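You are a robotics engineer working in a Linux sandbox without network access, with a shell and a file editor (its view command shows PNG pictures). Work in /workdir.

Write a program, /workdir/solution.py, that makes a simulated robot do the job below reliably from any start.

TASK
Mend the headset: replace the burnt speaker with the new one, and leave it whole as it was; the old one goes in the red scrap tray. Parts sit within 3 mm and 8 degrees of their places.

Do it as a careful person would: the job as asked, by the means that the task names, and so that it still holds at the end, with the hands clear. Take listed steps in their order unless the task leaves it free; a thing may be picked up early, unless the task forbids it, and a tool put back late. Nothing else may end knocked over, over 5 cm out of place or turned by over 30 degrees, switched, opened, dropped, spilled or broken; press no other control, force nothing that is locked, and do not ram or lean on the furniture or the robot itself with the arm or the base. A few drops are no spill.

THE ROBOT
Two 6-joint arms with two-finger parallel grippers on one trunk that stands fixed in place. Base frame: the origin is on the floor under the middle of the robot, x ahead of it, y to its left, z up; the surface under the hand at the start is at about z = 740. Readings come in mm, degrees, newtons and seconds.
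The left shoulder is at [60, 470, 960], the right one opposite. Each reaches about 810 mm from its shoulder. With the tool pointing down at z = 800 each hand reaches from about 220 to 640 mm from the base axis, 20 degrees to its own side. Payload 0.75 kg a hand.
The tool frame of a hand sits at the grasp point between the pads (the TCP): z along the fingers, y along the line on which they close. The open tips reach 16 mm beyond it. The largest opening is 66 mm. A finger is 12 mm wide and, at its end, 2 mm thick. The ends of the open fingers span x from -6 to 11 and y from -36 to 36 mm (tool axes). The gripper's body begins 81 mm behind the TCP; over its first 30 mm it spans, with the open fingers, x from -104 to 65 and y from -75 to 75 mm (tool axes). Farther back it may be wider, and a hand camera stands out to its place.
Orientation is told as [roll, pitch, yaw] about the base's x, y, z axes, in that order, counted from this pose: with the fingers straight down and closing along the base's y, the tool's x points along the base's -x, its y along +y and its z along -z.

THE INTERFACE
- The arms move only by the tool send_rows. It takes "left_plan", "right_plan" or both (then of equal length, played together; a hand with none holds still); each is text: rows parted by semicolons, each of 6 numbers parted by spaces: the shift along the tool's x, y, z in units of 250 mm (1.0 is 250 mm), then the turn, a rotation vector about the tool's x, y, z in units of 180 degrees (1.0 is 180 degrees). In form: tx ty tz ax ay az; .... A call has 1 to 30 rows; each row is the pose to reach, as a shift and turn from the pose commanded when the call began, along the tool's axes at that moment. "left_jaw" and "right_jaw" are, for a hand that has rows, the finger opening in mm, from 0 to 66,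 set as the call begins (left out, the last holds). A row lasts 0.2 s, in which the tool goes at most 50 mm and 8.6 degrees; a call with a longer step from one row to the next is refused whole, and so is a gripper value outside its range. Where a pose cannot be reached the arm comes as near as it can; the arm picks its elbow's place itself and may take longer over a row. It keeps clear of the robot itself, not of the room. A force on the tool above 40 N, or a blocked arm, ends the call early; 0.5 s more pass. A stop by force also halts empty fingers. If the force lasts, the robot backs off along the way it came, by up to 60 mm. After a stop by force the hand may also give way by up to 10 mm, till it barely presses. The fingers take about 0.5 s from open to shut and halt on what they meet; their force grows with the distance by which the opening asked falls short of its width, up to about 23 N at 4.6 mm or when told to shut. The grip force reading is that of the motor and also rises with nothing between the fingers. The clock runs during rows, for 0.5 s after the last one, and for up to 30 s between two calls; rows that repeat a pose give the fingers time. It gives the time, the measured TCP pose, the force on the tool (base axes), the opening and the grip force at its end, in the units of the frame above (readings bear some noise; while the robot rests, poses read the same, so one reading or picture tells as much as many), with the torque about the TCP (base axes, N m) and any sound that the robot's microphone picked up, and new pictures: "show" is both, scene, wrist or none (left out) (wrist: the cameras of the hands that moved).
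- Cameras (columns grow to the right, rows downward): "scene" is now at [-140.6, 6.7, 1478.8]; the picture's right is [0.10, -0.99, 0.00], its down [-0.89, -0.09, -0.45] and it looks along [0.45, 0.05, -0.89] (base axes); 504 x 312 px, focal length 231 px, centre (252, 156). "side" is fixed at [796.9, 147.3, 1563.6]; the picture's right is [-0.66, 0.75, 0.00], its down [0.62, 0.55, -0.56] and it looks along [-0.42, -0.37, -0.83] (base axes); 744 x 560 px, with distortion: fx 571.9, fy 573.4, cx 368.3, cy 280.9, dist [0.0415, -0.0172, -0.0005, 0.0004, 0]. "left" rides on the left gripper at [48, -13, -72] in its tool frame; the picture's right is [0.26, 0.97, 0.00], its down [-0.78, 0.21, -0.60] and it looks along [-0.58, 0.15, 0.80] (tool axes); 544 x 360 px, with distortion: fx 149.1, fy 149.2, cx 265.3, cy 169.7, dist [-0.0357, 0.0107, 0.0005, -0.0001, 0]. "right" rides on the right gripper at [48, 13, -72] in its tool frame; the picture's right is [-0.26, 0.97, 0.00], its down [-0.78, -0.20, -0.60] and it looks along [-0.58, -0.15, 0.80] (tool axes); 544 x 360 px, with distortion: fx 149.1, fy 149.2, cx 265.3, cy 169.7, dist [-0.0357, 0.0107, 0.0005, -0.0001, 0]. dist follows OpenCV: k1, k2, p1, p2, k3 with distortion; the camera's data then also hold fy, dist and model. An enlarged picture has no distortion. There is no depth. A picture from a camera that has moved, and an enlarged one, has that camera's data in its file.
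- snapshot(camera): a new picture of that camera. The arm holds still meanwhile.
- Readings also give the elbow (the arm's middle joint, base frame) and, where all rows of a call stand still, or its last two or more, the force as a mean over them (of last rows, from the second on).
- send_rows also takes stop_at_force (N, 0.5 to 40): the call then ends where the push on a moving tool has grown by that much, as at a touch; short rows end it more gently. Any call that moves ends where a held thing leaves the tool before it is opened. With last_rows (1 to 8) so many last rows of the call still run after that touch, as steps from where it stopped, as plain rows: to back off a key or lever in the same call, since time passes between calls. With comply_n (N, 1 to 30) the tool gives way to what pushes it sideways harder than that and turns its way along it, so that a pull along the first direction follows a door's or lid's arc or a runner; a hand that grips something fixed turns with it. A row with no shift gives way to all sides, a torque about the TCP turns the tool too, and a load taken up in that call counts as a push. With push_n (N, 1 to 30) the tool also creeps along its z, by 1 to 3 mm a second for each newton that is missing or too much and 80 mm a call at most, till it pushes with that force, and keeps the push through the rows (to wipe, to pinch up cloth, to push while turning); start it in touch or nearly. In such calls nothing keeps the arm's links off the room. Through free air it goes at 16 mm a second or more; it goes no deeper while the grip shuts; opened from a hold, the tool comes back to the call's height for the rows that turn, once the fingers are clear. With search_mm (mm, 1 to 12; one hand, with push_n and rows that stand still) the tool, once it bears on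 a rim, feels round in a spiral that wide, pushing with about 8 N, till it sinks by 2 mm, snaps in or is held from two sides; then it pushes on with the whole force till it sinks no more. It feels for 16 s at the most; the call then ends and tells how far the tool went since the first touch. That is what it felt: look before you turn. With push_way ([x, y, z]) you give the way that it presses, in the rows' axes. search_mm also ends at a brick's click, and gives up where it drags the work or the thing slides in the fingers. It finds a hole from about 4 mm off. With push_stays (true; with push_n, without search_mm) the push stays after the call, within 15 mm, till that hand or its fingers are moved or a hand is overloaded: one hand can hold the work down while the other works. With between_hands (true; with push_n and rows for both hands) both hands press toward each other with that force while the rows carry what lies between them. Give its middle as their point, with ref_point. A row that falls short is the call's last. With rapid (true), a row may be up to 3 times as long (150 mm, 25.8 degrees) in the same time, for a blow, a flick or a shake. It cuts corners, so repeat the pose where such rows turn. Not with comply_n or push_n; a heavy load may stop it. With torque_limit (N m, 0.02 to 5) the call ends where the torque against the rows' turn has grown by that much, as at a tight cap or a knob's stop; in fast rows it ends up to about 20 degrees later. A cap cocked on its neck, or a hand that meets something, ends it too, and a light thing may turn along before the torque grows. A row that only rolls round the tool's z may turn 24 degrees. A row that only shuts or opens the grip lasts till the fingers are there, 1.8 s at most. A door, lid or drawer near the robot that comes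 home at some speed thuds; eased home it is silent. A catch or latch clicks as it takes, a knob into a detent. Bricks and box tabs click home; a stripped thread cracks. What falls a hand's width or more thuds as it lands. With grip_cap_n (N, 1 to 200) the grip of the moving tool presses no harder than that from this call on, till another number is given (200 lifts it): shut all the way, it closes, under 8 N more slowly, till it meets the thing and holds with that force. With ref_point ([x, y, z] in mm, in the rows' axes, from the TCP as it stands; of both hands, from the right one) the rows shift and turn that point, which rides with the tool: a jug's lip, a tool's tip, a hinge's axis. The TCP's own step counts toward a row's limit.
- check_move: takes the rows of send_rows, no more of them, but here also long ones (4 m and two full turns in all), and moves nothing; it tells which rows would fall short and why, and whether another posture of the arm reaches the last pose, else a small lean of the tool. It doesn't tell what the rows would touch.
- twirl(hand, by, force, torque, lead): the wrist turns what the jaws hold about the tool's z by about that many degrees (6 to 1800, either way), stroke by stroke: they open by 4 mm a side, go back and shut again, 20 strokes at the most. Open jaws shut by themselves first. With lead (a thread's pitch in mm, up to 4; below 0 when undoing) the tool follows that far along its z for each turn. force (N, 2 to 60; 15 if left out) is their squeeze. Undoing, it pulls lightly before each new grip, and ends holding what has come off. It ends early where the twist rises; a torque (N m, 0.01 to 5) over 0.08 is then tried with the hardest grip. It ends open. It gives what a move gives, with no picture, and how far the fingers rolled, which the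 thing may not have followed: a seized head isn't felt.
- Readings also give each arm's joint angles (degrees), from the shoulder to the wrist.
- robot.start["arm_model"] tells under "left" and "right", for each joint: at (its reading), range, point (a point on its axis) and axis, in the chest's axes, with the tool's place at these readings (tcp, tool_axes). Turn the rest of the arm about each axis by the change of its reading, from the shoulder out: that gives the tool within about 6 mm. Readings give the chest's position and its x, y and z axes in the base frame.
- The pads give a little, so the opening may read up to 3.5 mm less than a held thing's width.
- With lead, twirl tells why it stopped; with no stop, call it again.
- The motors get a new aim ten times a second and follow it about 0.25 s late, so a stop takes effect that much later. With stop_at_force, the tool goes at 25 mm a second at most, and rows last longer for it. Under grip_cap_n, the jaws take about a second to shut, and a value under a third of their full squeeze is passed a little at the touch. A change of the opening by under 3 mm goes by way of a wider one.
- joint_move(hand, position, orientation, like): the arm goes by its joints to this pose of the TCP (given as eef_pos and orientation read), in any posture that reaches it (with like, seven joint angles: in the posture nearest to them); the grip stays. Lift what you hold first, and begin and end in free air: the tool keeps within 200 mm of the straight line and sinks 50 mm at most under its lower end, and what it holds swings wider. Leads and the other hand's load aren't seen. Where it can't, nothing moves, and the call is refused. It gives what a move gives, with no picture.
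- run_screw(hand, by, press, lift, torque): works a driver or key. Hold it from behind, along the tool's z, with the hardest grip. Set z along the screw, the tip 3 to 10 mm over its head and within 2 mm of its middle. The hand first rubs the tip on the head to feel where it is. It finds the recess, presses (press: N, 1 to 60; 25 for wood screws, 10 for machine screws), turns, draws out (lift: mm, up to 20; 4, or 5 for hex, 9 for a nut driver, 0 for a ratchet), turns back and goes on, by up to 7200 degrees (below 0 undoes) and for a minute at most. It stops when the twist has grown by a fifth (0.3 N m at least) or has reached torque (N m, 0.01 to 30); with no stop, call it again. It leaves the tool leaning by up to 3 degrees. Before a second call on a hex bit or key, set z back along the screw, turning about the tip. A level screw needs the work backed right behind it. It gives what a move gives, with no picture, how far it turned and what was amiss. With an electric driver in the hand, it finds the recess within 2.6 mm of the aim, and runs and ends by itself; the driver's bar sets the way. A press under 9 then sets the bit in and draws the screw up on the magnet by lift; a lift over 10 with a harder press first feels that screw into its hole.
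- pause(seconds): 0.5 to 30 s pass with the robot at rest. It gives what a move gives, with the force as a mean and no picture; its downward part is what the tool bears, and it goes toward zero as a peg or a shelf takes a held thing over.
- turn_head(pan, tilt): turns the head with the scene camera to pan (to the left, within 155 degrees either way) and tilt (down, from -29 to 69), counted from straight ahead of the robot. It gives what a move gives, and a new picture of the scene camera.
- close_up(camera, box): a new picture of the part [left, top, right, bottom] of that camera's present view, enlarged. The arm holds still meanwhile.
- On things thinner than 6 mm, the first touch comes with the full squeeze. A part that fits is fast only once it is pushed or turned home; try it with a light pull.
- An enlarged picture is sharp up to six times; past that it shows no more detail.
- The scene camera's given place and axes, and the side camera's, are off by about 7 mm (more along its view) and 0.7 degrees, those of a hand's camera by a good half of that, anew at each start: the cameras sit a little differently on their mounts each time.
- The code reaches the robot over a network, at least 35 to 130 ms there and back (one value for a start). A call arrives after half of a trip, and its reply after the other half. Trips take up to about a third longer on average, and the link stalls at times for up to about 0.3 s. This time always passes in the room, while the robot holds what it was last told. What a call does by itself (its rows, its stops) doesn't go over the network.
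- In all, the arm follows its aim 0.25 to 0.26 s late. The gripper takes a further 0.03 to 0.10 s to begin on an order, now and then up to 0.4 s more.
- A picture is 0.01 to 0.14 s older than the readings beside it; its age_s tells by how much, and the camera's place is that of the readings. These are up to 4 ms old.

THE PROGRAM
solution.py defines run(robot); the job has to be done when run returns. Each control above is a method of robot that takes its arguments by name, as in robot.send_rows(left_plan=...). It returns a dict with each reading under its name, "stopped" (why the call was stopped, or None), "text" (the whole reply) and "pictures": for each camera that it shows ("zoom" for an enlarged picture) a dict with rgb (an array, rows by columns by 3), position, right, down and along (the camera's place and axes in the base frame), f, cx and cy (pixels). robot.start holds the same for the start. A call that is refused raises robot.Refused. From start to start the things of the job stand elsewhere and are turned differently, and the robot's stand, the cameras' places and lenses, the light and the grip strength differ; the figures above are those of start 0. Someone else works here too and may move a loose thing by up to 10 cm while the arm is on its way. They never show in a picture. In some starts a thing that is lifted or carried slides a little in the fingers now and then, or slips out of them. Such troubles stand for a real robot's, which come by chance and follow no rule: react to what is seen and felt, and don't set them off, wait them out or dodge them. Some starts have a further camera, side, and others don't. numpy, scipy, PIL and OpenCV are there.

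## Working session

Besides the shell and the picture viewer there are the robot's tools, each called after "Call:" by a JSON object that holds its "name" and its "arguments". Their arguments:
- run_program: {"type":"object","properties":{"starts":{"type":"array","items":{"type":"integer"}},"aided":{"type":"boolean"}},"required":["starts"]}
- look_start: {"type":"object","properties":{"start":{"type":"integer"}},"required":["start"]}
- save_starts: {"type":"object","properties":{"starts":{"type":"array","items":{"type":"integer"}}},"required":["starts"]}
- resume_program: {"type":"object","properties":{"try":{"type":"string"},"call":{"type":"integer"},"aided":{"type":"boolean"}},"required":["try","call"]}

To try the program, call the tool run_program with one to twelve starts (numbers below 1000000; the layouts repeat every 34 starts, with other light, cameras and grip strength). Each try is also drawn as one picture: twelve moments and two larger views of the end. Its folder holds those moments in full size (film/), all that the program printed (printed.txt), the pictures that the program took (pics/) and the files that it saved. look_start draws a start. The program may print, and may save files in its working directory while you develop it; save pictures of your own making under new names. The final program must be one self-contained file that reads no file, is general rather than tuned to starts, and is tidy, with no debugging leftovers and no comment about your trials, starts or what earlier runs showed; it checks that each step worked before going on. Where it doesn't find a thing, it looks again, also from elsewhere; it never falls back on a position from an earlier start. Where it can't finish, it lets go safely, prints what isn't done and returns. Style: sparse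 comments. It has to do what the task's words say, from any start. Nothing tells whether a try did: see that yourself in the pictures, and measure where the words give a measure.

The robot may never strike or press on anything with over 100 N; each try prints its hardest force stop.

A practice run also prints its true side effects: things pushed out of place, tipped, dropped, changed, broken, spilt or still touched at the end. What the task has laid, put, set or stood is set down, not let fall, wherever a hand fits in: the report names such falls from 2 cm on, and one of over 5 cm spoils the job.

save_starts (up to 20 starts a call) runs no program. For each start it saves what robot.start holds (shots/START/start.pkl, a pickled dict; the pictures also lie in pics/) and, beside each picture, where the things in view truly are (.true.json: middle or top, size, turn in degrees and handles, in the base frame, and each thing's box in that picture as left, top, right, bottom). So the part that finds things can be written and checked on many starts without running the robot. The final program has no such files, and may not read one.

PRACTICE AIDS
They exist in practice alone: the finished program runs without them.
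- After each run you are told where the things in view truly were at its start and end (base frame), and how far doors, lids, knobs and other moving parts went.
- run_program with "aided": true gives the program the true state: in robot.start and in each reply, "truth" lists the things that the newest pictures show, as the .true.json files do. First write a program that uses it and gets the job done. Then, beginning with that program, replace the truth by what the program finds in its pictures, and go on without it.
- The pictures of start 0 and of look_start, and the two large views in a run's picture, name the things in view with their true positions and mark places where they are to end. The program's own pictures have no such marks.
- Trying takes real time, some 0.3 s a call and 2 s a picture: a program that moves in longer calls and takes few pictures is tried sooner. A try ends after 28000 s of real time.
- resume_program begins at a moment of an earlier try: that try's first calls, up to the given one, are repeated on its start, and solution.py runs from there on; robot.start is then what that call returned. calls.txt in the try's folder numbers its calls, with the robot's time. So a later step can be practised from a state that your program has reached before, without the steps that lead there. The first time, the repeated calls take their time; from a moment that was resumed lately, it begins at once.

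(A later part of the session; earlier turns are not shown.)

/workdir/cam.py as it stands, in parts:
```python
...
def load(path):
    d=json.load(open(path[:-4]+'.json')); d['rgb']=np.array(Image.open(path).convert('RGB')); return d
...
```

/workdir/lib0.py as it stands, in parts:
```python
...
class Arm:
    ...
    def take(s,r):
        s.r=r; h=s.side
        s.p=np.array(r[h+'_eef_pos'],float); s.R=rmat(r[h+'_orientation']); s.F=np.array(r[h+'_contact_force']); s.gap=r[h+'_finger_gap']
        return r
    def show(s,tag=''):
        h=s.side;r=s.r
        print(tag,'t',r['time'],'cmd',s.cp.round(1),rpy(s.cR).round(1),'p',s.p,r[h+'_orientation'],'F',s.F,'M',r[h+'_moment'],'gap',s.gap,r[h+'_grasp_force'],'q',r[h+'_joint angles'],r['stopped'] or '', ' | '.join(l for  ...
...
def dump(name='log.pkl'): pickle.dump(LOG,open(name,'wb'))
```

View /workdir/pics/m1.png

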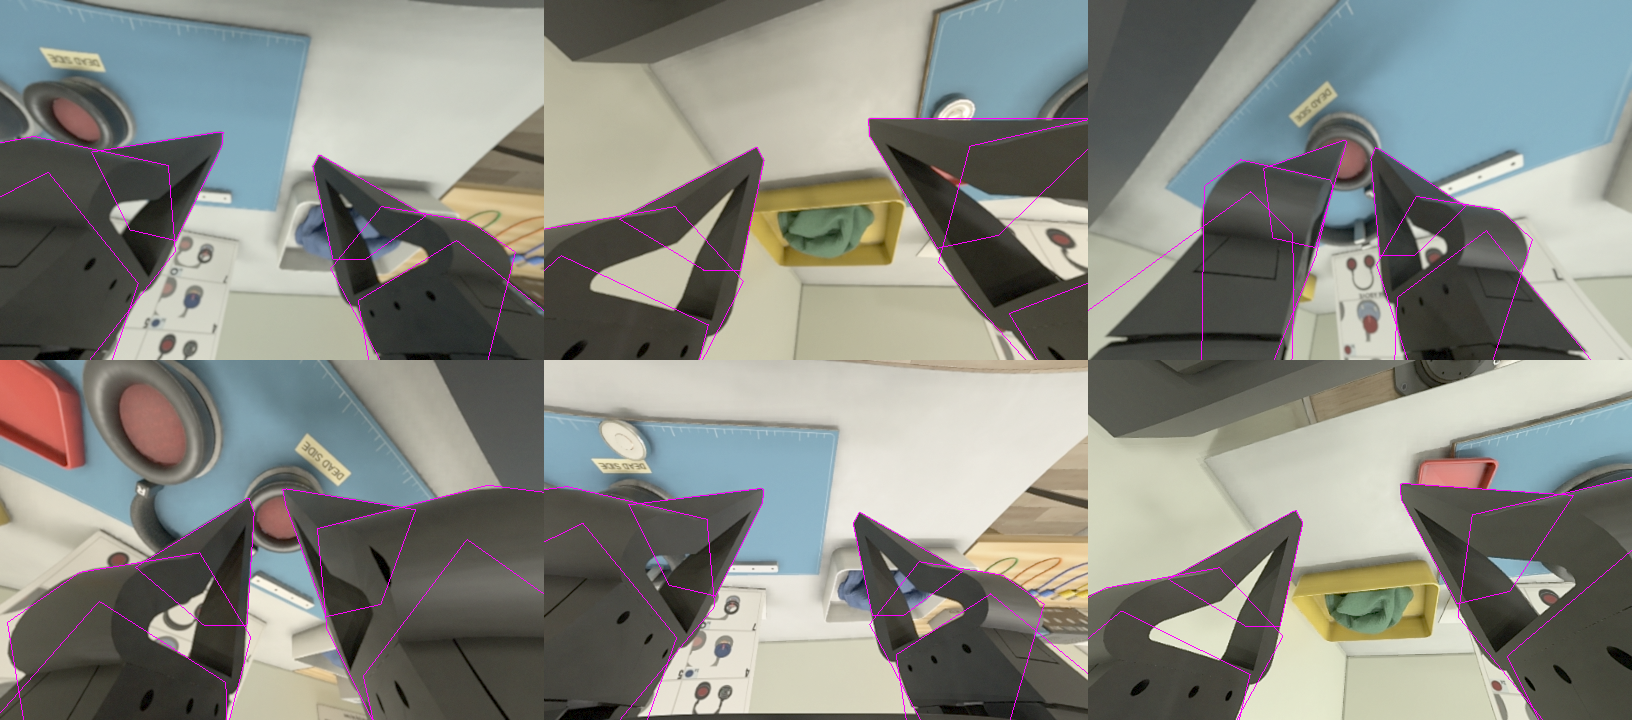

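```bash
mkdir -p /workdir/src; cd /workdir/src; cat > a_base.py <<'E'
"""Mend a headset: open the dead cup, swap its speaker and build the cup up again.

All places are in the board's frame (mm): the origin lies under the middle of the dead cup, x points to the
headband and z is the height over the floor. The hand cameras tell where the fingers truly are in that frame.
"""
import copy

import cv2
import numpy as np
from scipy.ndimage import gaussian_filter1d
from scipy.spatial.transform import Rotation

UP = np.array([0., 0., 1.])
DOWN = np.diag([-1., 1., -1.])
BOARD_Z = 751.
TABLE_Z = 740.


class Trouble(Exception):
    pass


# ---------------------------------------------------------------- geometry

def vec(*v):
    return np.array(v, float)


def norm(v):
    return float(np.linalg.norm(v))


def unit(v):
    return v / (np.linalg.norm(v, axis=-1, keepdims=True) + 1e-12)


def rot(degrees):
    return cv2.Rodrigues(np.radians(np.asarray(degrees, float)))[0]


def rotvec(R):
    return Rotation.from_matrix(R).as_rotvec(degrees=True)


def heading(angle):
    return vec(np.cos(np.radians(angle)), np.sin(np.radians(angle)), 0)


def bearing(v):
    return float(np.degrees(np.arctan2(v[1], v[0])))


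def wrap(angle, period=360.):
    return (angle + period / 2) % period - period / 2


def angle_between(a, b):
    return float(np.degrees(np.arctan2(norm(np.cross(a, b)), a @ b)))


def swing(a, b):
    """The least rotation that takes direction a to direction b."""
    return rot(unit(np.cross(a, b)) * angle_between(a, b))


def tool(yaw, lean=0.):
    """Fingers down, the camera looking toward yaw, the tips leaning that way by lean."""
    return rot([0, 0, yaw]) @ rot([0, -lean, 0]) @ DOWN


def orthonormal(M):
    u, _, v = np.linalg.svd(np.asarray(M, float))
    return u @ v


def jacobian(fun, x, step=1e-3):
    r = fun(x)
    return r, np.stack([(fun(x + d) - r) / step for d in np.eye(len(x)) * step], -1)


def robust_fit(fun, x, mean, info, scale, sigma=1., rounds=5):
    """Gauss-Newton with Cauchy weights and a Gaussian prior; gives the estimate and its information."""
    for _ in range(rounds):
        r, J = jacobian(fun, x)
        w = 1 / (1 + (r / scale) ** 2) / sigma ** 2
        H = J.T * w @ J + info
        x = x - np.linalg.solve(H, J.T * w @ r + info @ (x - mean))
    return x, H


# ---------------------------------------------------------------- pictures

class View:
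    """A picture with its camera; p and R place the camera in whatever frame is in use."""

    def __init__(self, pic):
        self.rgb = np.asarray(pic['rgb'])[..., :3].astype(np.float32)
        self.size = vec(self.rgb.shape[1], self.rgb.shape[0])
        self.f = vec(pic['f'], pic.get('fy', pic['f']))
        self.c = vec(pic['cx'], pic['cy'])
        self.dist = np.array(pic.get('dist', np.zeros(5)), float)
        self.p = np.array(pic['position'], float)
        self.R = orthonormal(np.transpose([pic['right'], pic['down'], pic['along']]))
        self.free = np.ones(self.rgb.shape[:2], np.float32)

    def at(self, p, R):
        other = copy.copy(self)
        other.p, other.R = p, R
        return other

    def pixel(self, c):
        depth = np.maximum(c[..., 2], np.hypot(c[..., 0], c[..., 1]) / 3 + 1e-6)
        x, y = c[..., 0] / depth, c[..., 1] / depth
        k1, k2, p1, p2, k3 = self.dist
        r = x * x + y * y
        g = 1 + r * (k1 + r * (k2 + r * k3))
        u = x * g + 2 * p1 * x * y + p2 * (r + 2 * x * x)
        v = y * g + p1 * (r + 2 * y * y) + 2 * p2 * x * y
        return np.stack([u, v], -1) * self.f + self.c

    def project(self, P):
        return self.pixel((P - self.p) @ self.R)

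    def rays(self, uv):
        K = np.array([[self.f[0], 0, self.c[0]], [0, self.f[1], self.c[1]], [0, 0, 1]])
        xy = cv2.undistortPoints(np.array(uv, float).reshape(-1, 1, 2), K, self.dist).reshape(-1, 2)
        return unit(np.c_[xy, np.ones(len(xy))] @ self.R.T)

    def on_plane(self, uv, z):
        d = self.rays(uv)
        return self.p + d * ((z - self.p[2]) / d[:, 2])[:, None]

    def shows(self, uv):
        return (sample(self.free, uv) > .99) & (uv > 3).all(-1) & (uv < self.size - 4).all(-1)

    def cover(self, points, margin=2):
        """Mark the outline of these points as hidden."""
        hull = cv2.convexHull(self.project(points).round().astype(np.int32))
        cv2.fillConvexPoly(self.free, hull, 0)
        cv2.polylines(self.free, [hull], True, 0, 2 * margin + 1)

    def normals(self, edges):
        uv = self.project(edges[:, 0])
        along = self.project(edges[:, 0] + .1 * edges[:, 1]) - uv
        out = self.project(edges[:, 0] + .1 * edges[:, 2]) - uv
        n = unit(np.c_[along[:, 1], -along[:, 0]])
        return uv, n * np.where((n * out).sum(1) < 0, -1, 1)[:, None]


def sample(image, uv):
    xy = np.asarray(uv, np.float32).reshape(-1, 2)
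    rows = -(-len(xy) // 4096)
    grid = np.resize(xy, (rows, min(len(xy), 4096), 2))
    out = cv2.remap(image, grid, None, cv2.INTER_LINEAR, borderMode=cv2.BORDER_REPLICATE)
    return out.reshape((-1,) + image.shape[2:])[:len(xy)].reshape(np.shape(uv)[:-1] + image.shape[2:])


def find_steps(image, uv, n, span, blur=1.):
    """Where the image drops most along each normal, and by how much."""
    t = np.arange(-span - 3 * blur, span + 3 * blur + .01, .5)
    across = np.c_[-n[:, 1], n[:, 0]]
    line = uv[:, None] + n[:, None] * t[None, :, None]
    profile = sum(sample(image, line + k * across[:, None]) for k in (-1, 0, 1)) / 3
    drop = -gaussian_filter1d(profile, 2 * blur, axis=1, order=1, mode='nearest') * 5 * blur
    peak = np.zeros_like(drop)
    peak[:, 1:-1] = drop[:, 1:-1] * ((drop[:, 1:-1] >= drop[:, :-2]) & (drop[:, 1:-1] > drop[:, 2:]))
    peak = peak.clip(0) * (abs(t) <= span)
    k = (peak * np.exp(-.5 * (t / span) ** 2)).argmax(1).clip(1, len(t) - 2)
    i = np.arange(len(k))
    a, b, c = drop[i, k - 1], drop[i, k], drop[i, k + 1]
    shift = t[k] + (.25 * (a - c) / np.minimum(a - 2 * b + c, -1e-6)).clip(-.5, .5)
    return uv + n * shift[:, None], peak[i, k]


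# Edges are arrays [point, direction along, direction out of the side where the image is higher].

def segment(a, b, out, count):
    a, b = vec(*a), vec(*b)
    t = (np.arange(count)[:, None] + .5) / count
    return np.stack(np.broadcast_arrays(a + (b - a) * t, unit(b - a), vec(*out)), 1)


def rectangle(middle, size, yaw, counts, sign=1):
    R, parts = rot([0, 0, yaw]), []
    for k, count in enumerate(counts):
        out, along = R[:, k], R[:, 1 - k] * (size[1 - k] / 2 - 2)
        for s in (-1, 1):
            mid = vec(*middle) + s * out * size[k] / 2
            parts.append(segment(mid - along, mid + along, sign * s * out, count))
    return np.concatenate(parts)


def circle(middle, radius, count, sign=1):
    a = np.arange(count) * 2 * np.pi / count
    u = np.c_[np.cos(a), np.sin(a), 0 * a]
    return np.stack([u * radius + middle, np.cross(UP, u), sign * u], 1)


def blueness(rgb):
    return rgb[..., 2] - rgb[..., 0]


def is_board(rgb):
    return (blueness(rgb) > .2 * rgb[..., 2]) & (rgb[..., 2] > 40) & (rgb[..., 1] > rgb[..., 0])
E
cat > b_board.py <<'E'


# ---------------------------------------------------------------- the board

BOARD_MIDDLE = vec(29, -18, BOARD_Z)
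BOARD_SIZE = vec(290, 600)
LABEL = vec(-65.94, -1.29, BOARD_Z + .2)
RACK = vec(134.4, 116.3, 763.3)
OTHER_CUP = vec(0, -138, 0)
BLUE_EDGES = np.concatenate([rectangle(BOARD_MIDDLE, BOARD_SIZE, 0, (100, 50)),
                             rectangle(LABEL, (17.5, 63), 1.92, (20, 6), -1)])
WHITE_EDGES = rectangle(RACK, (22.6, 143.6), 0, (40, 4))


def match_board(view, span):
    """Pair the board's edges with the picture: their points, where they were seen, and the normals."""
    found = []
    for edges, image in ((BLUE_EDGES, blueness(view.rgb)), (WHITE_EDGES, view.rgb[..., 0].copy())):
        uv, n = view.normals(edges)
        seen, drop = find_steps(image, uv, n, span)
        inside, outside = sample(view.rgb, seen - 3 * n), sample(view.rgb, seen + 3 * n)
        ok = (drop > 12) & view.shows(uv) & view.shows(seen)
        if edges is BLUE_EDGES:
            ok &= is_board(inside) & (blueness(outside) < .5 * blueness(inside))
        else:
            ok &= (inside[:, 0] > 80) & (inside[:, 2] < 1.15 * inside[:, 0])
        found.append((edges[ok, 0], seen[ok], n[ok]))
    return [np.concatenate(part) for part in zip(*found)]


def fit_board(place, x, mean, info, spans):
    """Fit x so that the view place(x) shows the board; gives x, its information and how many edges agree."""
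    for span in spans:
        P, seen, n = match_board(place(x), span)
        if len(P) < 12:
            return mean, info, 0

        def miss(y):
            return ((place(y).project(P) - seen) * n).sum(1)
        x, H = robust_fit(miss, x, mean, info, span / 5, max(.8, span / 3), 4)
    return x, H, int((abs(miss(x)) < .6).sum())


def search_board(place, mean, cov, rng, tries=1500):
    """Like fit_board, from a poor guess."""
    view = place(mean)
    image = cv2.GaussianBlur(is_board(view.rgb).astype(np.float32), (0, 0), 3)
    edges = BLUE_EDGES[::2]
    uv, n = view.normals(edges)
    keep = view.shows(uv)
    if keep.sum() < 6:
        return mean, np.linalg.inv(cov), 0
    P, n = edges[keep, 0], n[keep]
    _, J = jacobian(lambda y: place(y).project(P), mean)
    steps = rng.multivariate_normal(0 * mean, cov, tries)
    steps[0] = 0
    uv = uv[keep] + np.einsum('pij,tj->tpi', J, steps)
    score = ((sample(image, uv - 5 * n) - sample(image, uv + 5 * n)) * view.shows(uv)).sum(1)
    fits = [fit_board(place, mean + steps[k], mean, np.linalg.inv(cov), (14, 9, 5, 3, 2))
            for k in np.argsort(-score)[:5]]
    return max(fits, key=lambda fit: fit[2])


def overhead(view, middle, half, z, scale=1.):
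    """The plane at height z as seen from above, where it is seen, and the place of each of its pixels."""
    xs, ys = (np.arange(-h, h, 1 / scale) + m for h, m in zip(half, middle))
    P = np.stack(np.broadcast_arrays(xs[:, None], ys[None], z), -1)
    uv = view.project(P)
    return sample(view.rgb, uv), view.shows(uv), P


def find_board(view, rng):
    """The board's frame in the robot's (origin, axes) from a head picture, or None."""
    rgb, seen, P = overhead(view, (450, 0), (450, 700), BOARD_Z, .5)
    blue = cv2.morphologyEx((is_board(rgb) & seen).astype(np.uint8), cv2.MORPH_OPEN, np.ones((3, 3)))
    count, labels, stats, _ = cv2.connectedComponentsWithStats(blue)
    best = None
    for k in 1 + np.argsort(-stats[1:, cv2.CC_STAT_AREA])[:2]:
        middle, size, yaw = cv2.minAreaRect(P[labels == k][:, :2].astype(np.float32))
        if max(size) < .6 * BOARD_SIZE[1]:
            continue
        for turn in (0, 180):
            R0 = rot([0, 0, yaw + turn + 90 * (size[0] > size[1])])
            p0 = vec(*middle, BOARD_Z) - R0 @ BOARD_MIDDLE

            def place(x):
                R = rot([0, 0, x[2]]) @ R0
                return view.at(R.T @ (view.p + x[3:6] - p0 - vec(x[0], x[1], 0)), R.T @ rot(x[6:]) @ view.R)
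            x, _, agree = search_board(place, np.zeros(9), np.diag(vec(15, 15, 2, 5, 5, 5, .5, .5, .5) ** 2), rng)
            if agree > 120 and (best is None or agree > best[0]):
                best = agree, p0 + vec(x[0], x[1], 0), rot([0, 0, x[2]]) @ R0, place(x)
    return best and best[1:]
E
cat > c_hand.py <<'E'


# ---------------------------------------------------------------- the arms

JOINTS = [0, 1, 3, 4, 5, 6]
TIP = vec(4.2, 0, 16)
FINGER = [np.array(hull, float) for hull in (
    [(4.9, 0, 0), (-4.9, 0, 0), (4.9, 2, 0), (-4.9, 2, 0), (15, 26, -53), (16, 5, -54), (-25, 5, -56), (-24, 26, -54)],
    [(15, 6, -52), (15, 24, -53), (21, 5, -61), (23, 27, -61), (23, 6, -68), (23, 27, -70), (-28, 5, -59),
     (-23, 14, -103)],
    [(17, 11, -73), (17, 23, -65), (-23, 11, -72), (24, 5, -93), (7, 39, -93), (-25, 4, -96), (-25, 4, -59)])]


def on_finger(points, side, gap):
    return np.array(points, float) * (1, side, 1) + (0, side * gap / 2, 0)


def finger_edges(gap, camera_y):
    parts = []
    for s in (-1, 1):
        a, b, c, d, e = on_finger([(5.31, 2.91, -2), (8.94, 10.7, -20), (4.88, 0, 0), (-4.85, 0, 0), (-12, 1.9, -20)],
                                  s, gap)
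        parts.append(segment(a, b, (1, s, .3), 20))
        if gap / 2 - s * camera_y > 8:
            parts += [segment(c, d, (0, -s, 0), 12)[2:-2], segment(d, e, (0, -s, 0), 20)[2:]]
    return np.concatenate(parts)


class Hand:
    """An arm with soft, sticky joints. Its poses are those of the point between the fingertips."""

    def __init__(self, robot, side):
        self.robot, self.side = robot, side
        start = robot.start
        model = start['arm_model'][side]
        self.zero = np.array(model['at'])[JOINTS]
        self.points = np.array(model['point'])[JOINTS] + start['chest position']
        self.axes = unit(np.array(model['axis'])[JOINTS])
        self.limits = np.array(model['range'])[JOINTS]
        self.tcp = np.array(model['tcp']) + start['chest position'], orthonormal(np.transpose(model['tool_axes']))
        self.board = np.zeros(3), np.eye(3)
        self.error = np.zeros(9)
        self.cov = np.diag(vec(1.5, 1.5, 2.5, 2.5, 3, 2.5, 10, 10, 6) ** 2)
        # How far each joint rests from its command after moving up or down its range.
        self.lag = np.array([[-.2, .15, -.25, -.1, -.55, -.35], [.25, 2.1, 1.35, .1, .35, .35]])
        self.mount = None
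        self.read(start)
        self.command = self.q.copy()
        self.q_seen = self.q.copy()

    def chain(self, q):
        R, t, axes, points = np.eye(3), np.zeros(3), [], []
        for axis, point, angle in zip(self.axes, self.points, q - self.zero):
            axes.append(R @ axis)
            points.append(R @ point + t)
            turn = rot(axis * angle)
            t, R = t + R @ (point - turn @ point), R @ turn
        p = R @ self.tcp[0] + t
        J = np.r_[np.radians(np.cross(axes, p - np.array(points))).T, np.transpose(axes)]
        return p, R @ self.tcp[1], J

    def read(self, reply):
        self.reply = reply
        self.gap = reply[self.side + '_finger_gap']
        self.squeeze = reply[self.side + '_grasp_force']
        q = np.array(reply[self.side + '_joint angles'])[JOINTS]
        R = Rotation.from_euler('xyz', reply[self.side + '_orientation'], degrees=True).as_matrix() @ DOWN
        p0, R0, J = self.chain(q)
        w = 1 / vec(.15, .15, .15, .06, .06, .06) ** 2
        miss = np.r_[reply[self.side + '_eef_pos'] - p0, rotvec(R @ R0.T)]
        self.q = q + np.linalg.solve(J.T * w @ J + np.eye(6) / .05 ** 2, J.T * w @ miss)

    def pose(self, q=None, error=None):
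        error = self.error if error is None else error
        p, R, _ = self.chain((self.q if q is None else q) + error[:6])
        origin, axes = self.board
        return axes.T @ (p + R @ TIP + error[6:] - origin), axes.T @ R

    def shoulder(self):
        origin, axes = self.board
        return axes.T @ (self.points[1] - origin)

    def solve(self, p, R, q=None):
        """The joint readings at which the fingertips are there, or None."""
        origin, axes = self.board
        R = axes @ R
        p = axes @ p + origin - self.error[6:] - R @ TIP
        q = (self.q if q is None else q) + self.error[:6]
        for _ in range(40):
            p0, R0, J = self.chain(q)
            miss = np.r_[p - p0, rotvec(R @ R0.T)]
            if abs(miss).max() < 1e-3:
                q = q - self.error[:6]
                inside = (q > self.limits[:, 0] + 3).all() and (q < self.limits[:, 1] - 3).all()
                return q if inside and q[2] > 17 else None
            step = np.linalg.solve(J.T @ J + 1e-4 * np.eye(6), J.T @ miss)
            q = q + step * min(1, 15 / abs(step).max())
            q[2] = max(q[2], 13 + self.error[2])
        return None

    def send(self, commands, jaw=None, **options):
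        for k in range(0, len(commands), 30):
            p0, R0, _ = self.chain(self.command)
            rows = []
            for command in commands[k:k + 30]:
                p, R, _ = self.chain(command)
                rows.append(' '.join('%.6f' % v for v in np.r_[R0.T @ (p - p0) / 250, rotvec(R0.T @ R) / 180]))
            options[self.side + '_plan'] = '; '.join(rows)
            if jaw is not None:
                options[self.side + '_jaw'] = float(np.clip(jaw, 0, 66))
            self.read(self.robot.send_rows(**options))
            self.command = command
            if self.reply['stopped']:
                self.command = self.q - self.lag.mean(0)
                return False
        return True

    def jump(self, q):
        """Go by the joints, through free air."""
        self.command = q - self.lag.mean(0)
        p, R, _ = self.chain(self.command)
        angles = Rotation.from_matrix(R @ DOWN).as_euler('xyz', degrees=True)
        self.read(self.robot.joint_move(hand=self.side, position=p.tolist(), orientation=angles.tolist(),
                                        like=np.insert(self.command, 2, 0).tolist()))

    def follow(self, path, free=True, jaw=None, hold=1, **options):
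        """Run along these joint readings, leading each joint by its lag; in free air, learn the lag."""
        commands, q, command, way = [], self.q.copy(), self.command.copy(), np.zeros(6)
        for goal in path:
            moves = abs(goal - q) > (.02, .04, .04, .06, .06, .1)
            way = np.where(moves, np.sign(goal - q), way)
            q = np.where(moves, goal, q)
            command = np.where(moves, goal - np.where(way > 0, self.lag[0], self.lag[1]), command)
            commands.append(command)
        done = self.send(commands + commands[-1:] * hold, jaw, **options)
        if done and free:
            for row, went in enumerate((way > 0, way < 0)):
                self.lag[row, went] += .8 * (self.q - self.command - self.lag[row])[went]
        return done

    def route(self, poses, speed):
        """Joint readings along straight lines through these poses, slowing toward the end."""
        corners = [self.pose()] + list(poses)
        legs = [max(norm(b[0] - a[0]) / speed, norm(rotvec(b[1] @ a[1].T)) / 6, 1e-6)
                for a, b in zip(corners, corners[1:])]
        ends = np.cumsum(legs)
        ease = min(1., ends[-1] / 2)
        count = int(np.ceil(ends[-1] + 2 * ease))
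        pace = np.minimum(1, np.minimum(np.arange(count) + .5, count - .5 - np.arange(count)) / (2 * ease))
        path, q = [], self.q
        for s in np.cumsum(pace) / pace.sum() * ends[-1]:
            k = min(np.searchsorted(ends, s), len(legs) - 1)
            (p0, R0), (p1, R1), t = corners[k], corners[k + 1], 1 - (ends[k] - s) / legs[k]
            q = self.solve(p0 + t * (p1 - p0), rot(t * rotvec(R1 @ R0.T)) @ R0, q)
            if q is None:
                raise Trouble('the %s arm cannot reach %s' % (self.side, p1.round()))
            path.append(q)
        return path

    def move(self, *poses, speed=25., **options):
        return self.follow(self.route(poses, speed), **options)

    def settle(self, p, R, within=.4, tries=4):
        for _ in range(tries):
            at, turned = self.pose()
            if norm((at - p) * (1, 1, .4)) < within and norm(rotvec(turned @ R.T)) < 2 * within:
                break
            self.move((p, R), speed=8.)

    def grip(self, gap, rows=5, **options):
        self.send([self.command] * rows, gap, **options)

    def picture(self, box=None):
        """A picture in the frame of the fingertips."""
        if box is None:
            reply = self.robot.snapshot(camera=self.side)
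        else:
            reply = self.robot.close_up(camera=self.side, box=[int(v) for v in box])
        view = View(reply['pictures'][self.side if box is None else 'zoom'])
        if self.mount is None:
            p, R, _ = self.chain(self.q)
            self.mount = R.T @ (view.p - p) - TIP, R.T @ view.R
        view.p, view.R = self.mount
        for side in (-1, 1):
            for hull in FINGER:
                view.cover(on_finger(hull, side, self.gap))
        if box is None:
            self.lens = view
            view.free[int(.88 * view.size[1]):] = 0
        return view

    def calibrate(self):
        """Find the camera's place from the outline of the fingers."""
        self.picture()
        middle = self.lens.project(vec(0, 0, -8))
        shots = []
        for gap in (66, 40, 18):
            self.grip(gap)
            shots.append((self.picture(np.r_[middle - (105, 65), middle + (105, 75)]), self.gap))
        p0, R0 = self.mount
        grid = np.stack(np.meshgrid(*[np.arange(-16, 16.1, 1.6)] * 3), -1).reshape(-1, 3)
        score = 0
        for view, gap in shots:
            dark = cv2.GaussianBlur(-np.log(view.rgb.max(2) + 20), (0, 0), 3)
            edges = finger_edges(gap, p0[1])[::2]
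            n = view.normals(edges)[1]
            uv = view.project(edges[None, :, 0] - grid[:, None])
            score = score + (sample(dark, uv - 4 * n) - sample(dark, uv + 4 * n)).clip(-1, .6).sum(1)
        x = np.r_[grid[score.argmax()], 0, 0, 0]
        for span in (8, 5, 3, 2):
            pairs = []
            for view, gap in shots:
                edges = finger_edges(gap, p0[1] + x[1])
                uv, n = view.at(p0 + x[:3], rot(x[3:]) @ R0).normals(edges)
                seen, drop = find_steps(-view.rgb.mean(2), uv, n, span)
                ok = (drop > 12) & (uv > 3).all(1) & (uv < view.size - 4).all(1)
                pairs.append((view, edges[ok, 0], seen[ok], n[ok]))

            def miss(y):
                return np.concatenate([((view.at(p0 + y[:3], rot(y[3:]) @ R0).project(P) - seen) * n).sum(1)
                                       for view, P, seen, n in pairs])
            x, _ = robust_fit(miss, x, 0 * x, np.diag(vec(8, 8, 8, .35, .35, .35) ** -2), span / 4)
        self.mount = p0 + x[:3], rot(x[3:]) @ R0
        return (abs(miss(x)) < .6).sum() > 150

    def in_board(self, view, error=None):
        p, R = self.pose(error=error)
        return view.at(p + R @ self.mount[0], R @ self.mount[1])

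    def look(self, hidden=None):
        """Take a picture and correct the hand's pose by the board in it; gives the view in the board's frame."""
        view = self.picture()
        if hidden is not None:
            view.cover(hidden)
        way = abs(self.q - self.q_seen)
        drift = np.r_[.05 + .1 * np.minimum(way, 1) + .008 * way, [.15 + .02 * way[:3].max()] * 3]
        self.cov, self.q_seen = self.cov + np.diag(drift ** 2), self.q.copy()

        def place(x):
            return self.in_board(view, x)
        x, H, agree = fit_board(place, self.error, self.error, np.linalg.inv(self.cov), (7, 4, 2.5, 2))
        edges = np.concatenate([BLUE_EDGES, WHITE_EDGES])[:, 0]
        expected = view.shows(place(x).project(edges)).sum()
        if agree < .5 * expected or self.cov[1, 1] > 1:
            wide = self.cov + np.diag(vec(.3, .3, .5, .5, .5, .5, 1, 1, 1) ** 2)
            other = search_board(place, self.error, wide, np.random.default_rng(0))
            if other[2] > agree + 5:
                x, H, agree = other
        self.sure = agree >= max(30, .3 * expected)
        if self.sure:
            self.error, self.cov = x, np.linalg.inv(H)
        self.agree = agree, expected
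        return place(self.error)

    def zoom(self, P, margin=6):
        """An enlarged picture of these points, in the board's frame."""
        uv = self.in_board(self.lens).project(np.atleast_2d(P))
        size = self.lens.size
        half = np.clip(((np.ptp(uv, axis=0) / 2 + margin) / size).max(), 1 / 12, .5) * size
        middle = np.clip((uv.min(0) + uv.max(0)) / 2, half, size - half)
        return self.in_board(self.picture(np.r_[middle - half, middle + half].round()))
E
cd /workdir; cat > dev.py <<'E'
"""dev helpers: exec the src parts into one namespace, log pictures, checkpoint."""
import glob,pickle,sys,types,os
import numpy as np
np.set_printoptions(precision=2,suppress=True,linewidth=220)
S=types.ModuleType('S'); sys.modules['S']=S
for f in sorted(glob.glob('/workdir/src/*.py')): exec(compile(open(f).read(),f,'exec'),S.__dict__)
LOG=[]
def log(*a):
    with open('dev.txt','a') as f: print(*a,file=f)
def st(h,tag=''):
    p,R=h.pose(); r=h.reply
    extra=' | '.join(l for l in r['text'].split('\n') if not l.startswith(('left','right','time','chest','head')))
    log(f"{r['time']:.1f}",h.side[0],tag,'p',p,'z',R[:,2]*57.3,'off',h.q-h.command,'F',r[h.side+'_contact_force'],'gap',h.gap,h.squeeze,r['stopped'] or '',extra)
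def keep(tag,view,h=None,**kw):
    v=S.copy.copy(view); v.rgb=v.rgb.astype(np.uint8); v.free=v.free.astype(np.uint8)
    d=dict(tag=tag,view=v,**kw)
    if h is not None: d.update(pose=h.pose(),q=h.q.copy(),gap=h.gap,side=h.side,error=h.error.copy(),mount=h.mount,time=h.reply['time'])
    with open('views.pkl','ab') as f: pickle.dump(d,f)
    return view
def views(run):
    out=[]
    with open(run+'/views.pkl','rb') as f:
        while True:
            try: d=pickle.load(f)
            except EOFError: return out
            d['view'].rgb=d['view'].rgb.astype(np.float32); d['view'].free=d['view'].free.astype(np.float32); out.append(d)
class P(pickle.Pickler):
    def persistent_id(s,o): return 'robot' if o is s.robot else None
def save(name,obj,robot,t=None):
    with open(name+'.ckpt','wb') as f: p=P(f); p.robot=robot; p.dump(obj)
    log('CHECKPOINT',name,t)
def restore(path,robot):
    u=pickle.Unpickler(open('/workdir/runs/'+path+'.ckpt','rb')); u.persistent_load=lambda i:robot
    return u.load()
def truth(reply,origin,names=None):
    for t in reply.get('truth') or []:
        if 'centre' in t and not any(k in t['name'] for k in ('shirt','basket','leaflet','board')) and (names is None or any(n in t['name'] for n in names)):
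            log('   T',t['name'],np.array(t['centre'])-origin,t.get('size'),'yaw',t.get('yaw'),'tilt',t.get('tilt'),t.get('foot_top_z'))
def draw(im,uv,col=(255,0,255),r=14):
    import cv2
    for u,v in np.reshape(uv,(-1,2)):
        if abs(u)<1e4 and abs(v)<1e4: cv2.circle(im,(int(u*16),int(v*16)),r,col,-1,cv2.LINE_AA,4)
def sheet(ims,cols=3,w=544,out='/workdir/pics/m1.png',tags=None):
    import cv2
    from PIL import Image
    h=int(w*360/544); ims=[cv2.resize(np.clip(i,0,255).astype(np.uint8),(w,h),interpolation=cv2.INTER_AREA) for i in ims]
    for k,i in enumerate(ims): cv2.putText(i,str(tags[k] if tags else k),(3,12),0,.45,(255,255,0),1,cv2.LINE_AA)
    while len(ims)%cols: ims.append(ims[0]*0)
    Image.fromarray(np.vstack([np.hstack(ims[i:i+cols]) for i in range(0,len(ims),cols)])).save(out)
E
cat > show.py <<'E'
from dev import *
V=views(sys.argv[1]); cols=int(sys.argv[2]); w=int(sys.argv[3]); a=sys.argv[4:]
idx=[i for i,v in enumerate(V) if not a or str(i) in a or any(not k.isdigit() and k in v['tag'] for k in a)]
sheet([255*(V[i]['view'].rgb/255)**.8 for i in idx],cols,w,tags=[f"{i} {V[i]['tag']}" for i in idx]); print(len(V),len(idx))
E
cat > t1.py <<'E'
from dev import *
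import time
for s in range(34):
    d=pickle.load(open(f'shots/{s}/start.pkl','rb')); import json
    c=[t['centre'] for t in json.load(open(f'shots/{s}/pics/000_side.true.json'))['things']+json.load(open(f'shots/{s}/pics/000_scene.true.json'))['things'] if t['name']=='black ear pad'][0]
    t=time.time(); b=S.find_board(S.View(d['pictures']['scene']),np.random.default_rng(0))
    print(s,b and (b[0][:2]-c[:2],S.rotvec(b[1])[2].round(1)),round(time.time()-t,1),end='; ')
E
python3 t1.py
```

```text
0 (array([ 1.19, -5.98]), np.float64(-0.6)) 1.5; 1 (array([6.59, 2.78]), np.float64(0.4)) 1.2; 2 (array([-5.72,  6.92]), np.float64(0.3)) 1.1; 3 (array([-6.18,  3.72]), np.float64(0.4)) 1.1; 4 (array([ 2.63, -1.44]), np.float64(-0.4)) 1.2; 5 (array([8.25, 9.49]), np.float64(0.1)) 1.1; 6 (array([16.92, -1.03]), np.float64(-0.4)) 1.1; 7 (array([9.68, 0.26]), np.float64(-0.4)) 1.2; 8 (array([-1.68, -3.74]), np.float64(-0.9)) 1.3; 9 (array([10.15, -7.36]), np.float64(-0.6)) 1.1; 10 (array([ 9.07, -1.59]), np.float64(0.1)) 1.3; 11 (array([ 7.49, -3.02]), np.float64(0.4)) 1.2; 12 (array([ 4.4 , -3.22]), np.float64(-0.1)) 1.0; 13 (array([22.02, -8.45]), np.float64(-0.1)) 1.2; 14 (array([ 6.35, -6.7 ]), np.float64(0.0)) 1.3; 15 (array([ 4.32, 14.78]), np.float64(0.5)) 1.3; 16 (array([12.12,  4.77]), np.float64(-0.2)) 1.3; 17 (array([-0.21, -0.51]), np.float64(0.0)) 1.5; 18 (array([16.29, -3.41]), np.float64(0.4)) 1.5; 19 (array([ 1.63, 12.85]), np.float64(0.3)) 1.6; 20 (array([15.03, -3.05]), np.float64(0.3)) 1.6; 21 (array([-0.81, 17.7 ]), np.float64(-0.3)) 1.5; 22 None 0.1; 23 (array([ 6.32, -0.33]), np.float64(-0.2)) 1.5; 24 (array([-6.86,  2.83]), np.float64(0.2)) 1.6; 25 (array([-0.97, 14.38]), np.float64(0.1)) 1.5; 26 (array([11.98, -5.12]), np.float64(-0.5)) 1.4; 27 (array([-3.51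,  3.85]), np.float64(-0.7)) 1.4; 28 (array([ 1.43, 13.93]), np.float64(0.4)) 1.1; 29 (array([7.97, 5.55]), np.float64(0.7)) 1.3; 30 (array([10.27,  9.61]), np.float64(0.4)) 1.1; 31 (array([12.35, -0.85]), np.float64(-1.0)) 1.3; 32 (array([4.22, 8.37]), np.float64(0.5)) 1.3; 33 (array([15.96, -5.85]), np.float64(-0.6)) 1.1; 
```

```bash
cd /workdir
cat > ex.py <<'E'
import sys; sys.path.insert(0,'/workdir')
from dev import *
from S import *
def setup(robot):
    L,R=Hand(robot,'left'),Hand(robot,'right')
    for h,s in ((L,1),(R,-1)):
        h.jump(h.solve(vec(300,s*400,950),tool(-s*15)))
    v=View(robot.turn_head(pan=0,tilt=52)['pictures']['scene'])
    o,A,_=find_board(v,np.random.default_rng(0))
    for h in (L,R): h.board=(o,A); log('calib',h.calibrate(),h.mount[0])
    return L,R
def look(h,tag='look',**kw):
    p0=h.pose()[0]; v=h.look(**kw); keep(tag,v,h); st(h,f'{tag} {h.agree} jump {h.pose()[0]-p0}'); return v
def cup(robot):
    return [np.array(t['centre'])*[1,1,0] for t in robot.start['truth'] if t['name']=='black ear pad'][0]
E
cat > solution.py <<'E'
import sys; sys.path.insert(0,'/workdir')
from ex import *
def run(robot):
    C=cup(robot)
    L,R=setup(robot); h=L
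    T=tool(-50)
    h.move((vec(-30,50,900),T)); look(h)
    h.move((vec(-10,30,840),T),jaw=40); look(h)
    g=heading(220)*35
    h.move((g+UP*810,T)); look(h)
    for i in range(3):
        h.move((g+UP*800,T),speed=8); look(h)
    keep('z',h.zoom(circle(vec(0,0,790),46,12)[:,0]),h)
    h.move((g+UP*782.5,T),speed=5,jaw=32); look(h)
    h.grip(0,grip_cap_n=15); look(h,'gripped'); truth(h.reply,C)
    save('a',(L,R,C),robot,h.reply['time'])
    for z in (786,790,795,800,810,825):
        h.move((g+UP*z,T),speed=4,free=False); look(h,'lift'); truth(robot.snapshot(camera='left'),C,['pad'])
    save('b',(L,R,C),robot,h.reply['time'])
E
```

```text
(no output)
```

Call:
{"name": "run_program", "arguments": {"starts": [2], "aided": true}}

```text
start 2: the program ran to its end; ended at 50 s after 52 calls; force stops 0; side effects: hp pad is still touched; picture: runs/009_start2/film.png
truly, at the start (base frame, mm): new speaker middle [324.0, -85.0, 758.0], turned -99.0 degrees; red dust screen middle [423.0, 20.0, 777.0], turned -90.0 degrees; black ear pad middle [423.0, 20.0, 780.0], turned -90.0 degrees; scrap top [312.0, -232.0, 755.0], turned -158.0 degrees; red scrap tray middle [312.0, -232.0, 760.0], turned -158.0 degrees; black headset middle [482.0, -49.0, 772.0], turned -90.0 degrees; blue project board middle [452.0, 2.0, 765.0], turned -90.0 degrees
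truly, at the end (base frame, mm): new speaker middle [324.0, -85.0, 758.0], turned -99.0 degrees; blue speaker plate middle [423.0, 20.0, 773.0], turned -90.0 degrees; white pin middle [446.0, 43.0, 769.0], turned -90.0 degrees; white pin middle [399.0, 43.0, 769.0], turned -90.0 degrees; white pin middle [399.0, -3.0, 769.0], turned -90.0 degrees; red dust screen middle [423.0, 20.0, 777.0], turned -89.0 degrees; black ear pad middle [425.0, 21.0, 823.0], turned -89.0 degrees; scrap top [312.0, -232.0, 755.0], turned -158.0 degrees; blue project board middle [452.0, 2.0, 765.0], turned -90.0 degrees; black headset middle [482.0, -49.0, 772.0], turned -90.0 degrees; red scrap tray middle [312.0, -232.0, 760.0], turned -158.0 degrees; headset leaflet middle [782.0, -58.0, 873.0], turned -85.0 degrees; green t-shirt middle [619.0, -472.0, 773.0]; yellow basket middle [632.0, -466.0, 770.0], turned -90.0 degrees
```

```bash
cd /workdir; r=$(ls -d runs/* | tail -1); echo $r; cat $r/dev.txt; python3 show.py $r 4 400
```

```text
runs/009_start2
calib True [ 48.7  -12.51 -94.36]
calib True [ 41.12  13.77 -91.85]
22.7 l look (231, np.int64(280)) jump [-5.38  3.46  3.3 ] p [-34.59  52.33 903.54] z [ -1.84  -0.5  -57.27] off [-0.19  0.56  0.59  0.01 -0.09  0.04] F [-2.9, 3.5, -0.1] gap 18.2 0.1  
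26.0 l look (206, np.int64(242)) jump [-0.22  0.3  -0.93] p [-10.89  30.14 838.47] z [  0.16  -0.2  -57.3 ] off [-0.12  0.36  1.07  0.13  0.06  0.32] F [-1.7, 3.5, 0.4] gap 40.1 0.0  
29.0 l look (207, np.int64(236)) jump [ 0.72 -0.45 -0.11] p [-26.55 -23.2  810.33] z [  0.06   0.09 -57.3 ] off [-0.05  0.32  1.04  0.03 -0.17  0.06] F [-4.4, 6.2, 0.4] gap 40.1 0.0  
30.6 l look (181, np.int64(226)) jump [ 0.17 -0.15 -0.14] p [-27.39 -21.65 797.37] z [ -0.2    0.28 -57.3 ] off [ 0.24  0.52 -0.13 -0.07  0.16  0.45] F [0.0, -1.4, 1.1] gap 40.1 0.0  
31.8 l look (176, np.int64(223)) jump [-0.13 -0.08 -0.04] p [-27.05 -20.67 796.32] z [ -0.3    0.21 -57.3 ] off [ 0.11  2.19  0.41  0.02 -0.15  0.03] F [4.3, -6.2, -0.8] gap 40.1 0.0  
33.2 l look (194, np.int64(230)) jump [ 0.12 -0.09  0.34] p [-25.42 -23.29 802.97] z [  0.09  -0.15 -57.3 ] off [-0.14  2.28  0.31  0.14  0.3  -0.23] F [-1.8, 0.8, -1.3] gap 40.1 0.1  
35.6 l look (155, np.int64(220)) jump [-0.16  0.17 -0.15] p [-27.26 -21.19 781.78] z [ -0.07   0.41 -57.3 ] off [-0.09  0.58 -0.22 -0.04  0.21 -0.02] F [0.6, -1.9, 5.5] gap 32.1 0.0  
38.3 l gripped (153, np.int64(221)) jump [ 0.06 -0.23  0.03] p [-28.94 -22.78 781.59] z [  0.08   0.25 -57.3 ] off [ 0.14  0.42  0.14 -0.07 -0.15  0.16] F [3.5, -4.2, 8.9] gap 15.9 13.6  
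   T new speaker [ -99. -105.  758.] [40.0, 40.0, 14.0] yaw -99.0 tilt 0 [751.0, 765.0]
   T blue speaker plate [  0.   0. 773.] [78.0, 78.0, 12.0] yaw -90.0 tilt 0 [767.0, 779.0]
   T white pin [ 23.  23. 769.] [9.0, 9.0, 19.0] yaw -90.0 tilt 0 [760.0, 779.0]
   T red dust screen [  0.   0. 777.] [55.0, 55.0, 7.0] yaw -90.0 tilt 1 [773.0, 781.0]
   T black ear pad [  0.   0. 780.] [88.0, 88.0, 26.0] yaw -90.0 tilt 0 [767.0, 793.0]
   T black headset [ 59. -69. 772.] [222.0, 207.0, 42.0] yaw -90.0 tilt 0 [751.0, 793.0]
   T red scrap tray [-111. -252.  760.] [85.0, 85.0, 18.0] yaw -158.0 tilt 0 [751.0, 769.0]
CHECKPOINT a 38.3
39.8 l lift (154, np.int64(221)) jump [-0.23 -0.03 -0.22] p [-28.65 -22.86 783.23] z [  0.01   0.1  -57.3 ] off [ 0.41  2.29  0.9  -0.09 -0.22  0.04] F [0.0, 0.5, -2.2] gap 15.8 13.3  heard: pop
   T black ear pad [  0.   0. 782.] [88.0, 88.0, 26.0] yaw -90.0 tilt 0 [769.0, 795.0]
41.7 l lift (157, np.int64(225)) jump [ 0.2   0.17 -0.24] p [-26.03 -22.37 788.29] z [  0.02   0.04 -57.3 ] off [ 0.22  2.48  0.22 -0.14  0.19  0.26] F [-1.0, 0.4, -2.0] gap 15.8 13.1  
   T black ear pad [  3.   1. 787.] [88.0, 88.0, 26.0] yaw -89.0 tilt 0 [774.0, 800.0]
43.5 l lift (171, np.int64(232)) jump [0.08 0.07 0.41] p [-25.32 -23.42 795.59] z [  0.33  -0.5  -57.3 ] off [-0.16  2.05  0.83 -0.06 -0.55  0.02] F [4.7, -5.9, -2.3] gap 15.8 13.3  
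   T black ear pad [  3.   0. 794.] [88.0, 88.0, 26.0] yaw -89.0 tilt 1 [780.0, 808.0]
45.2 l lift (174, np.int64(233)) jump [-0.11  0.04 -0.01] p [-26.46 -21.95 796.4 ] z [  0.04  -0.11 -57.3 ] off [-0.15  2.24  1.17 -0.05 -0.64  0.01] F [-0.1, 0.0, -2.6] gap 15.8 13.2  
   T black ear pad [  2.   1. 795.] [88.0, 88.0, 26.0] yaw -89.0 tilt 0 [782.0, 808.0]
47.5 l lift (200, np.int64(246)) jump [ 0.06 -0.09  0.04] p [-26.49 -22.25 807.53] z [  0.11  -0.21 -57.3 ] off [-0.14  2.03  1.32 -0.05 -0.68 -0.09] F [2.5, -3.4, -1.8] gap 15.8 13.4  
   T black ear pad [  2.   1. 806.] [88.0, 88.0, 26.0] yaw -89.0 tilt 0 [793.0, 819.0]
50.0 l lift (210, np.int64(256)) jump [-0.08 -0.16  0.12] p [-26.39 -22.73 824.15] z [  0.15  -0.27 -57.3 ] off [-0.12  2.04  1.04 -0.04 -0.43 -0.17] F [3.1, -5.0, -0.8] gap 15.8 13.3  
   T black ear pad [  2.   1. 823.] [88.0, 88.0, 26.0] yaw -89.0 tilt 0 [809.0, 836.0]
CHECKPOINT b 50.0
15 15
```

View /workdir/pics/m1.png

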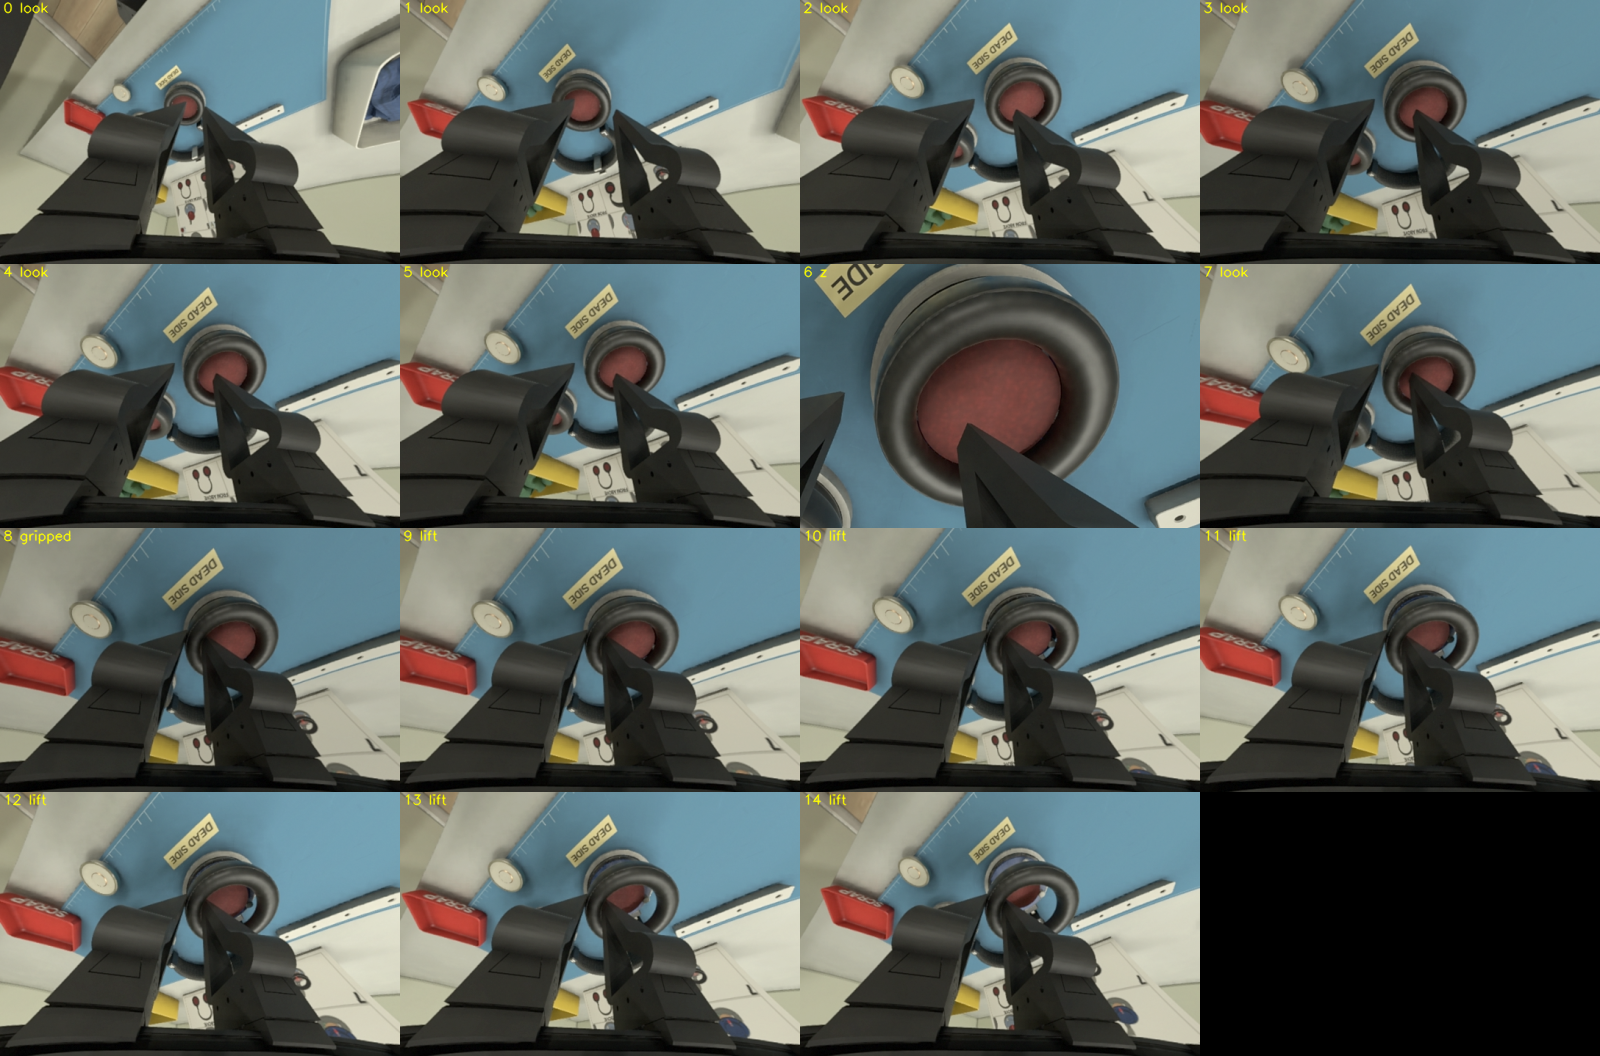

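```bash
cd /workdir
tail -2 runs/009_start2/calls.txt; cat > solution.py <<'E'
import sys; sys.path.insert(0,'/workdir')
from ex import *
def run(robot):
    L,R,C=restore('009_start2/b',robot); h=L
    T=tool(-50); g=heading(220)*37
    s=vec(40,190,0)
    h.move((s+g+UP*824,T)); look(h)
    h.move((s+g+UP*775,T),speed=10); look(h)
    keep('padz',h.zoom(circle(s+UP*770,50,12)[:,0]),h)
    h.move((s+g+UP*764,T),speed=3,free=False); look(h)
    h.grip(32); h.move((s+g+UP*820,T),speed=10); look(h); truth(robot.snapshot(camera='left'),C,['pad'])
    h.move((vec(0,20,830),T),jaw=66); look(h)
    h.move((vec(0,0,800),T)); look(h); keep('z',h.zoom(circle(vec(0,0,770),42,12)[:,0]),h)
    T=tool(0)
    h.move((vec(0,0,790),T)); look(h); h.settle(vec(0,0,790),T); look(h); keep('z',h.zoom(circle(vec(0,0,770),42,12)[:,0]),h)
    save('a',(L,R,C),robot,h.reply['time'])
    h.move((vec(0,0,774),T),speed=4); look(h)
    h.grip(0,grip_cap_n=12); look(h,'gripped')
    for z in (778,784,800):
        h.move((UP*z,T),speed=4,free=False); look(h,'lift'); truth(robot.snapshot(camera='left'),C,['screen'])
    s=vec(-60,190,0)
    h.move((s+UP*800,T)); look(h); keep('z',h.zoom(circle(s+UP*800,35,12)[:,0]),h)
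    h.move((s+UP*760,T),speed=10); look(h)
    h.move((s+UP*750,T),speed=3,free=False); look(h)
    h.grip(66); h.move((s+UP*800,T),speed=10); look(h); truth(robot.snapshot(camera='left'),C,['screen'])
    T=tool(-45)
    h.move((vec(0,0,800),T)); look(h); keep('z',h.zoom(circle(vec(0,0,770),42,12)[:,0]),h)
    for x,y in ((-23,23),(23,23)): keep('zp',h.zoom(vec(x,y,775)),h)
    save('b',(L,R,C),robot,h.reply['time'])
E
```

```text
51 50.0 s snapshot
52 50.2 s snapshot
```

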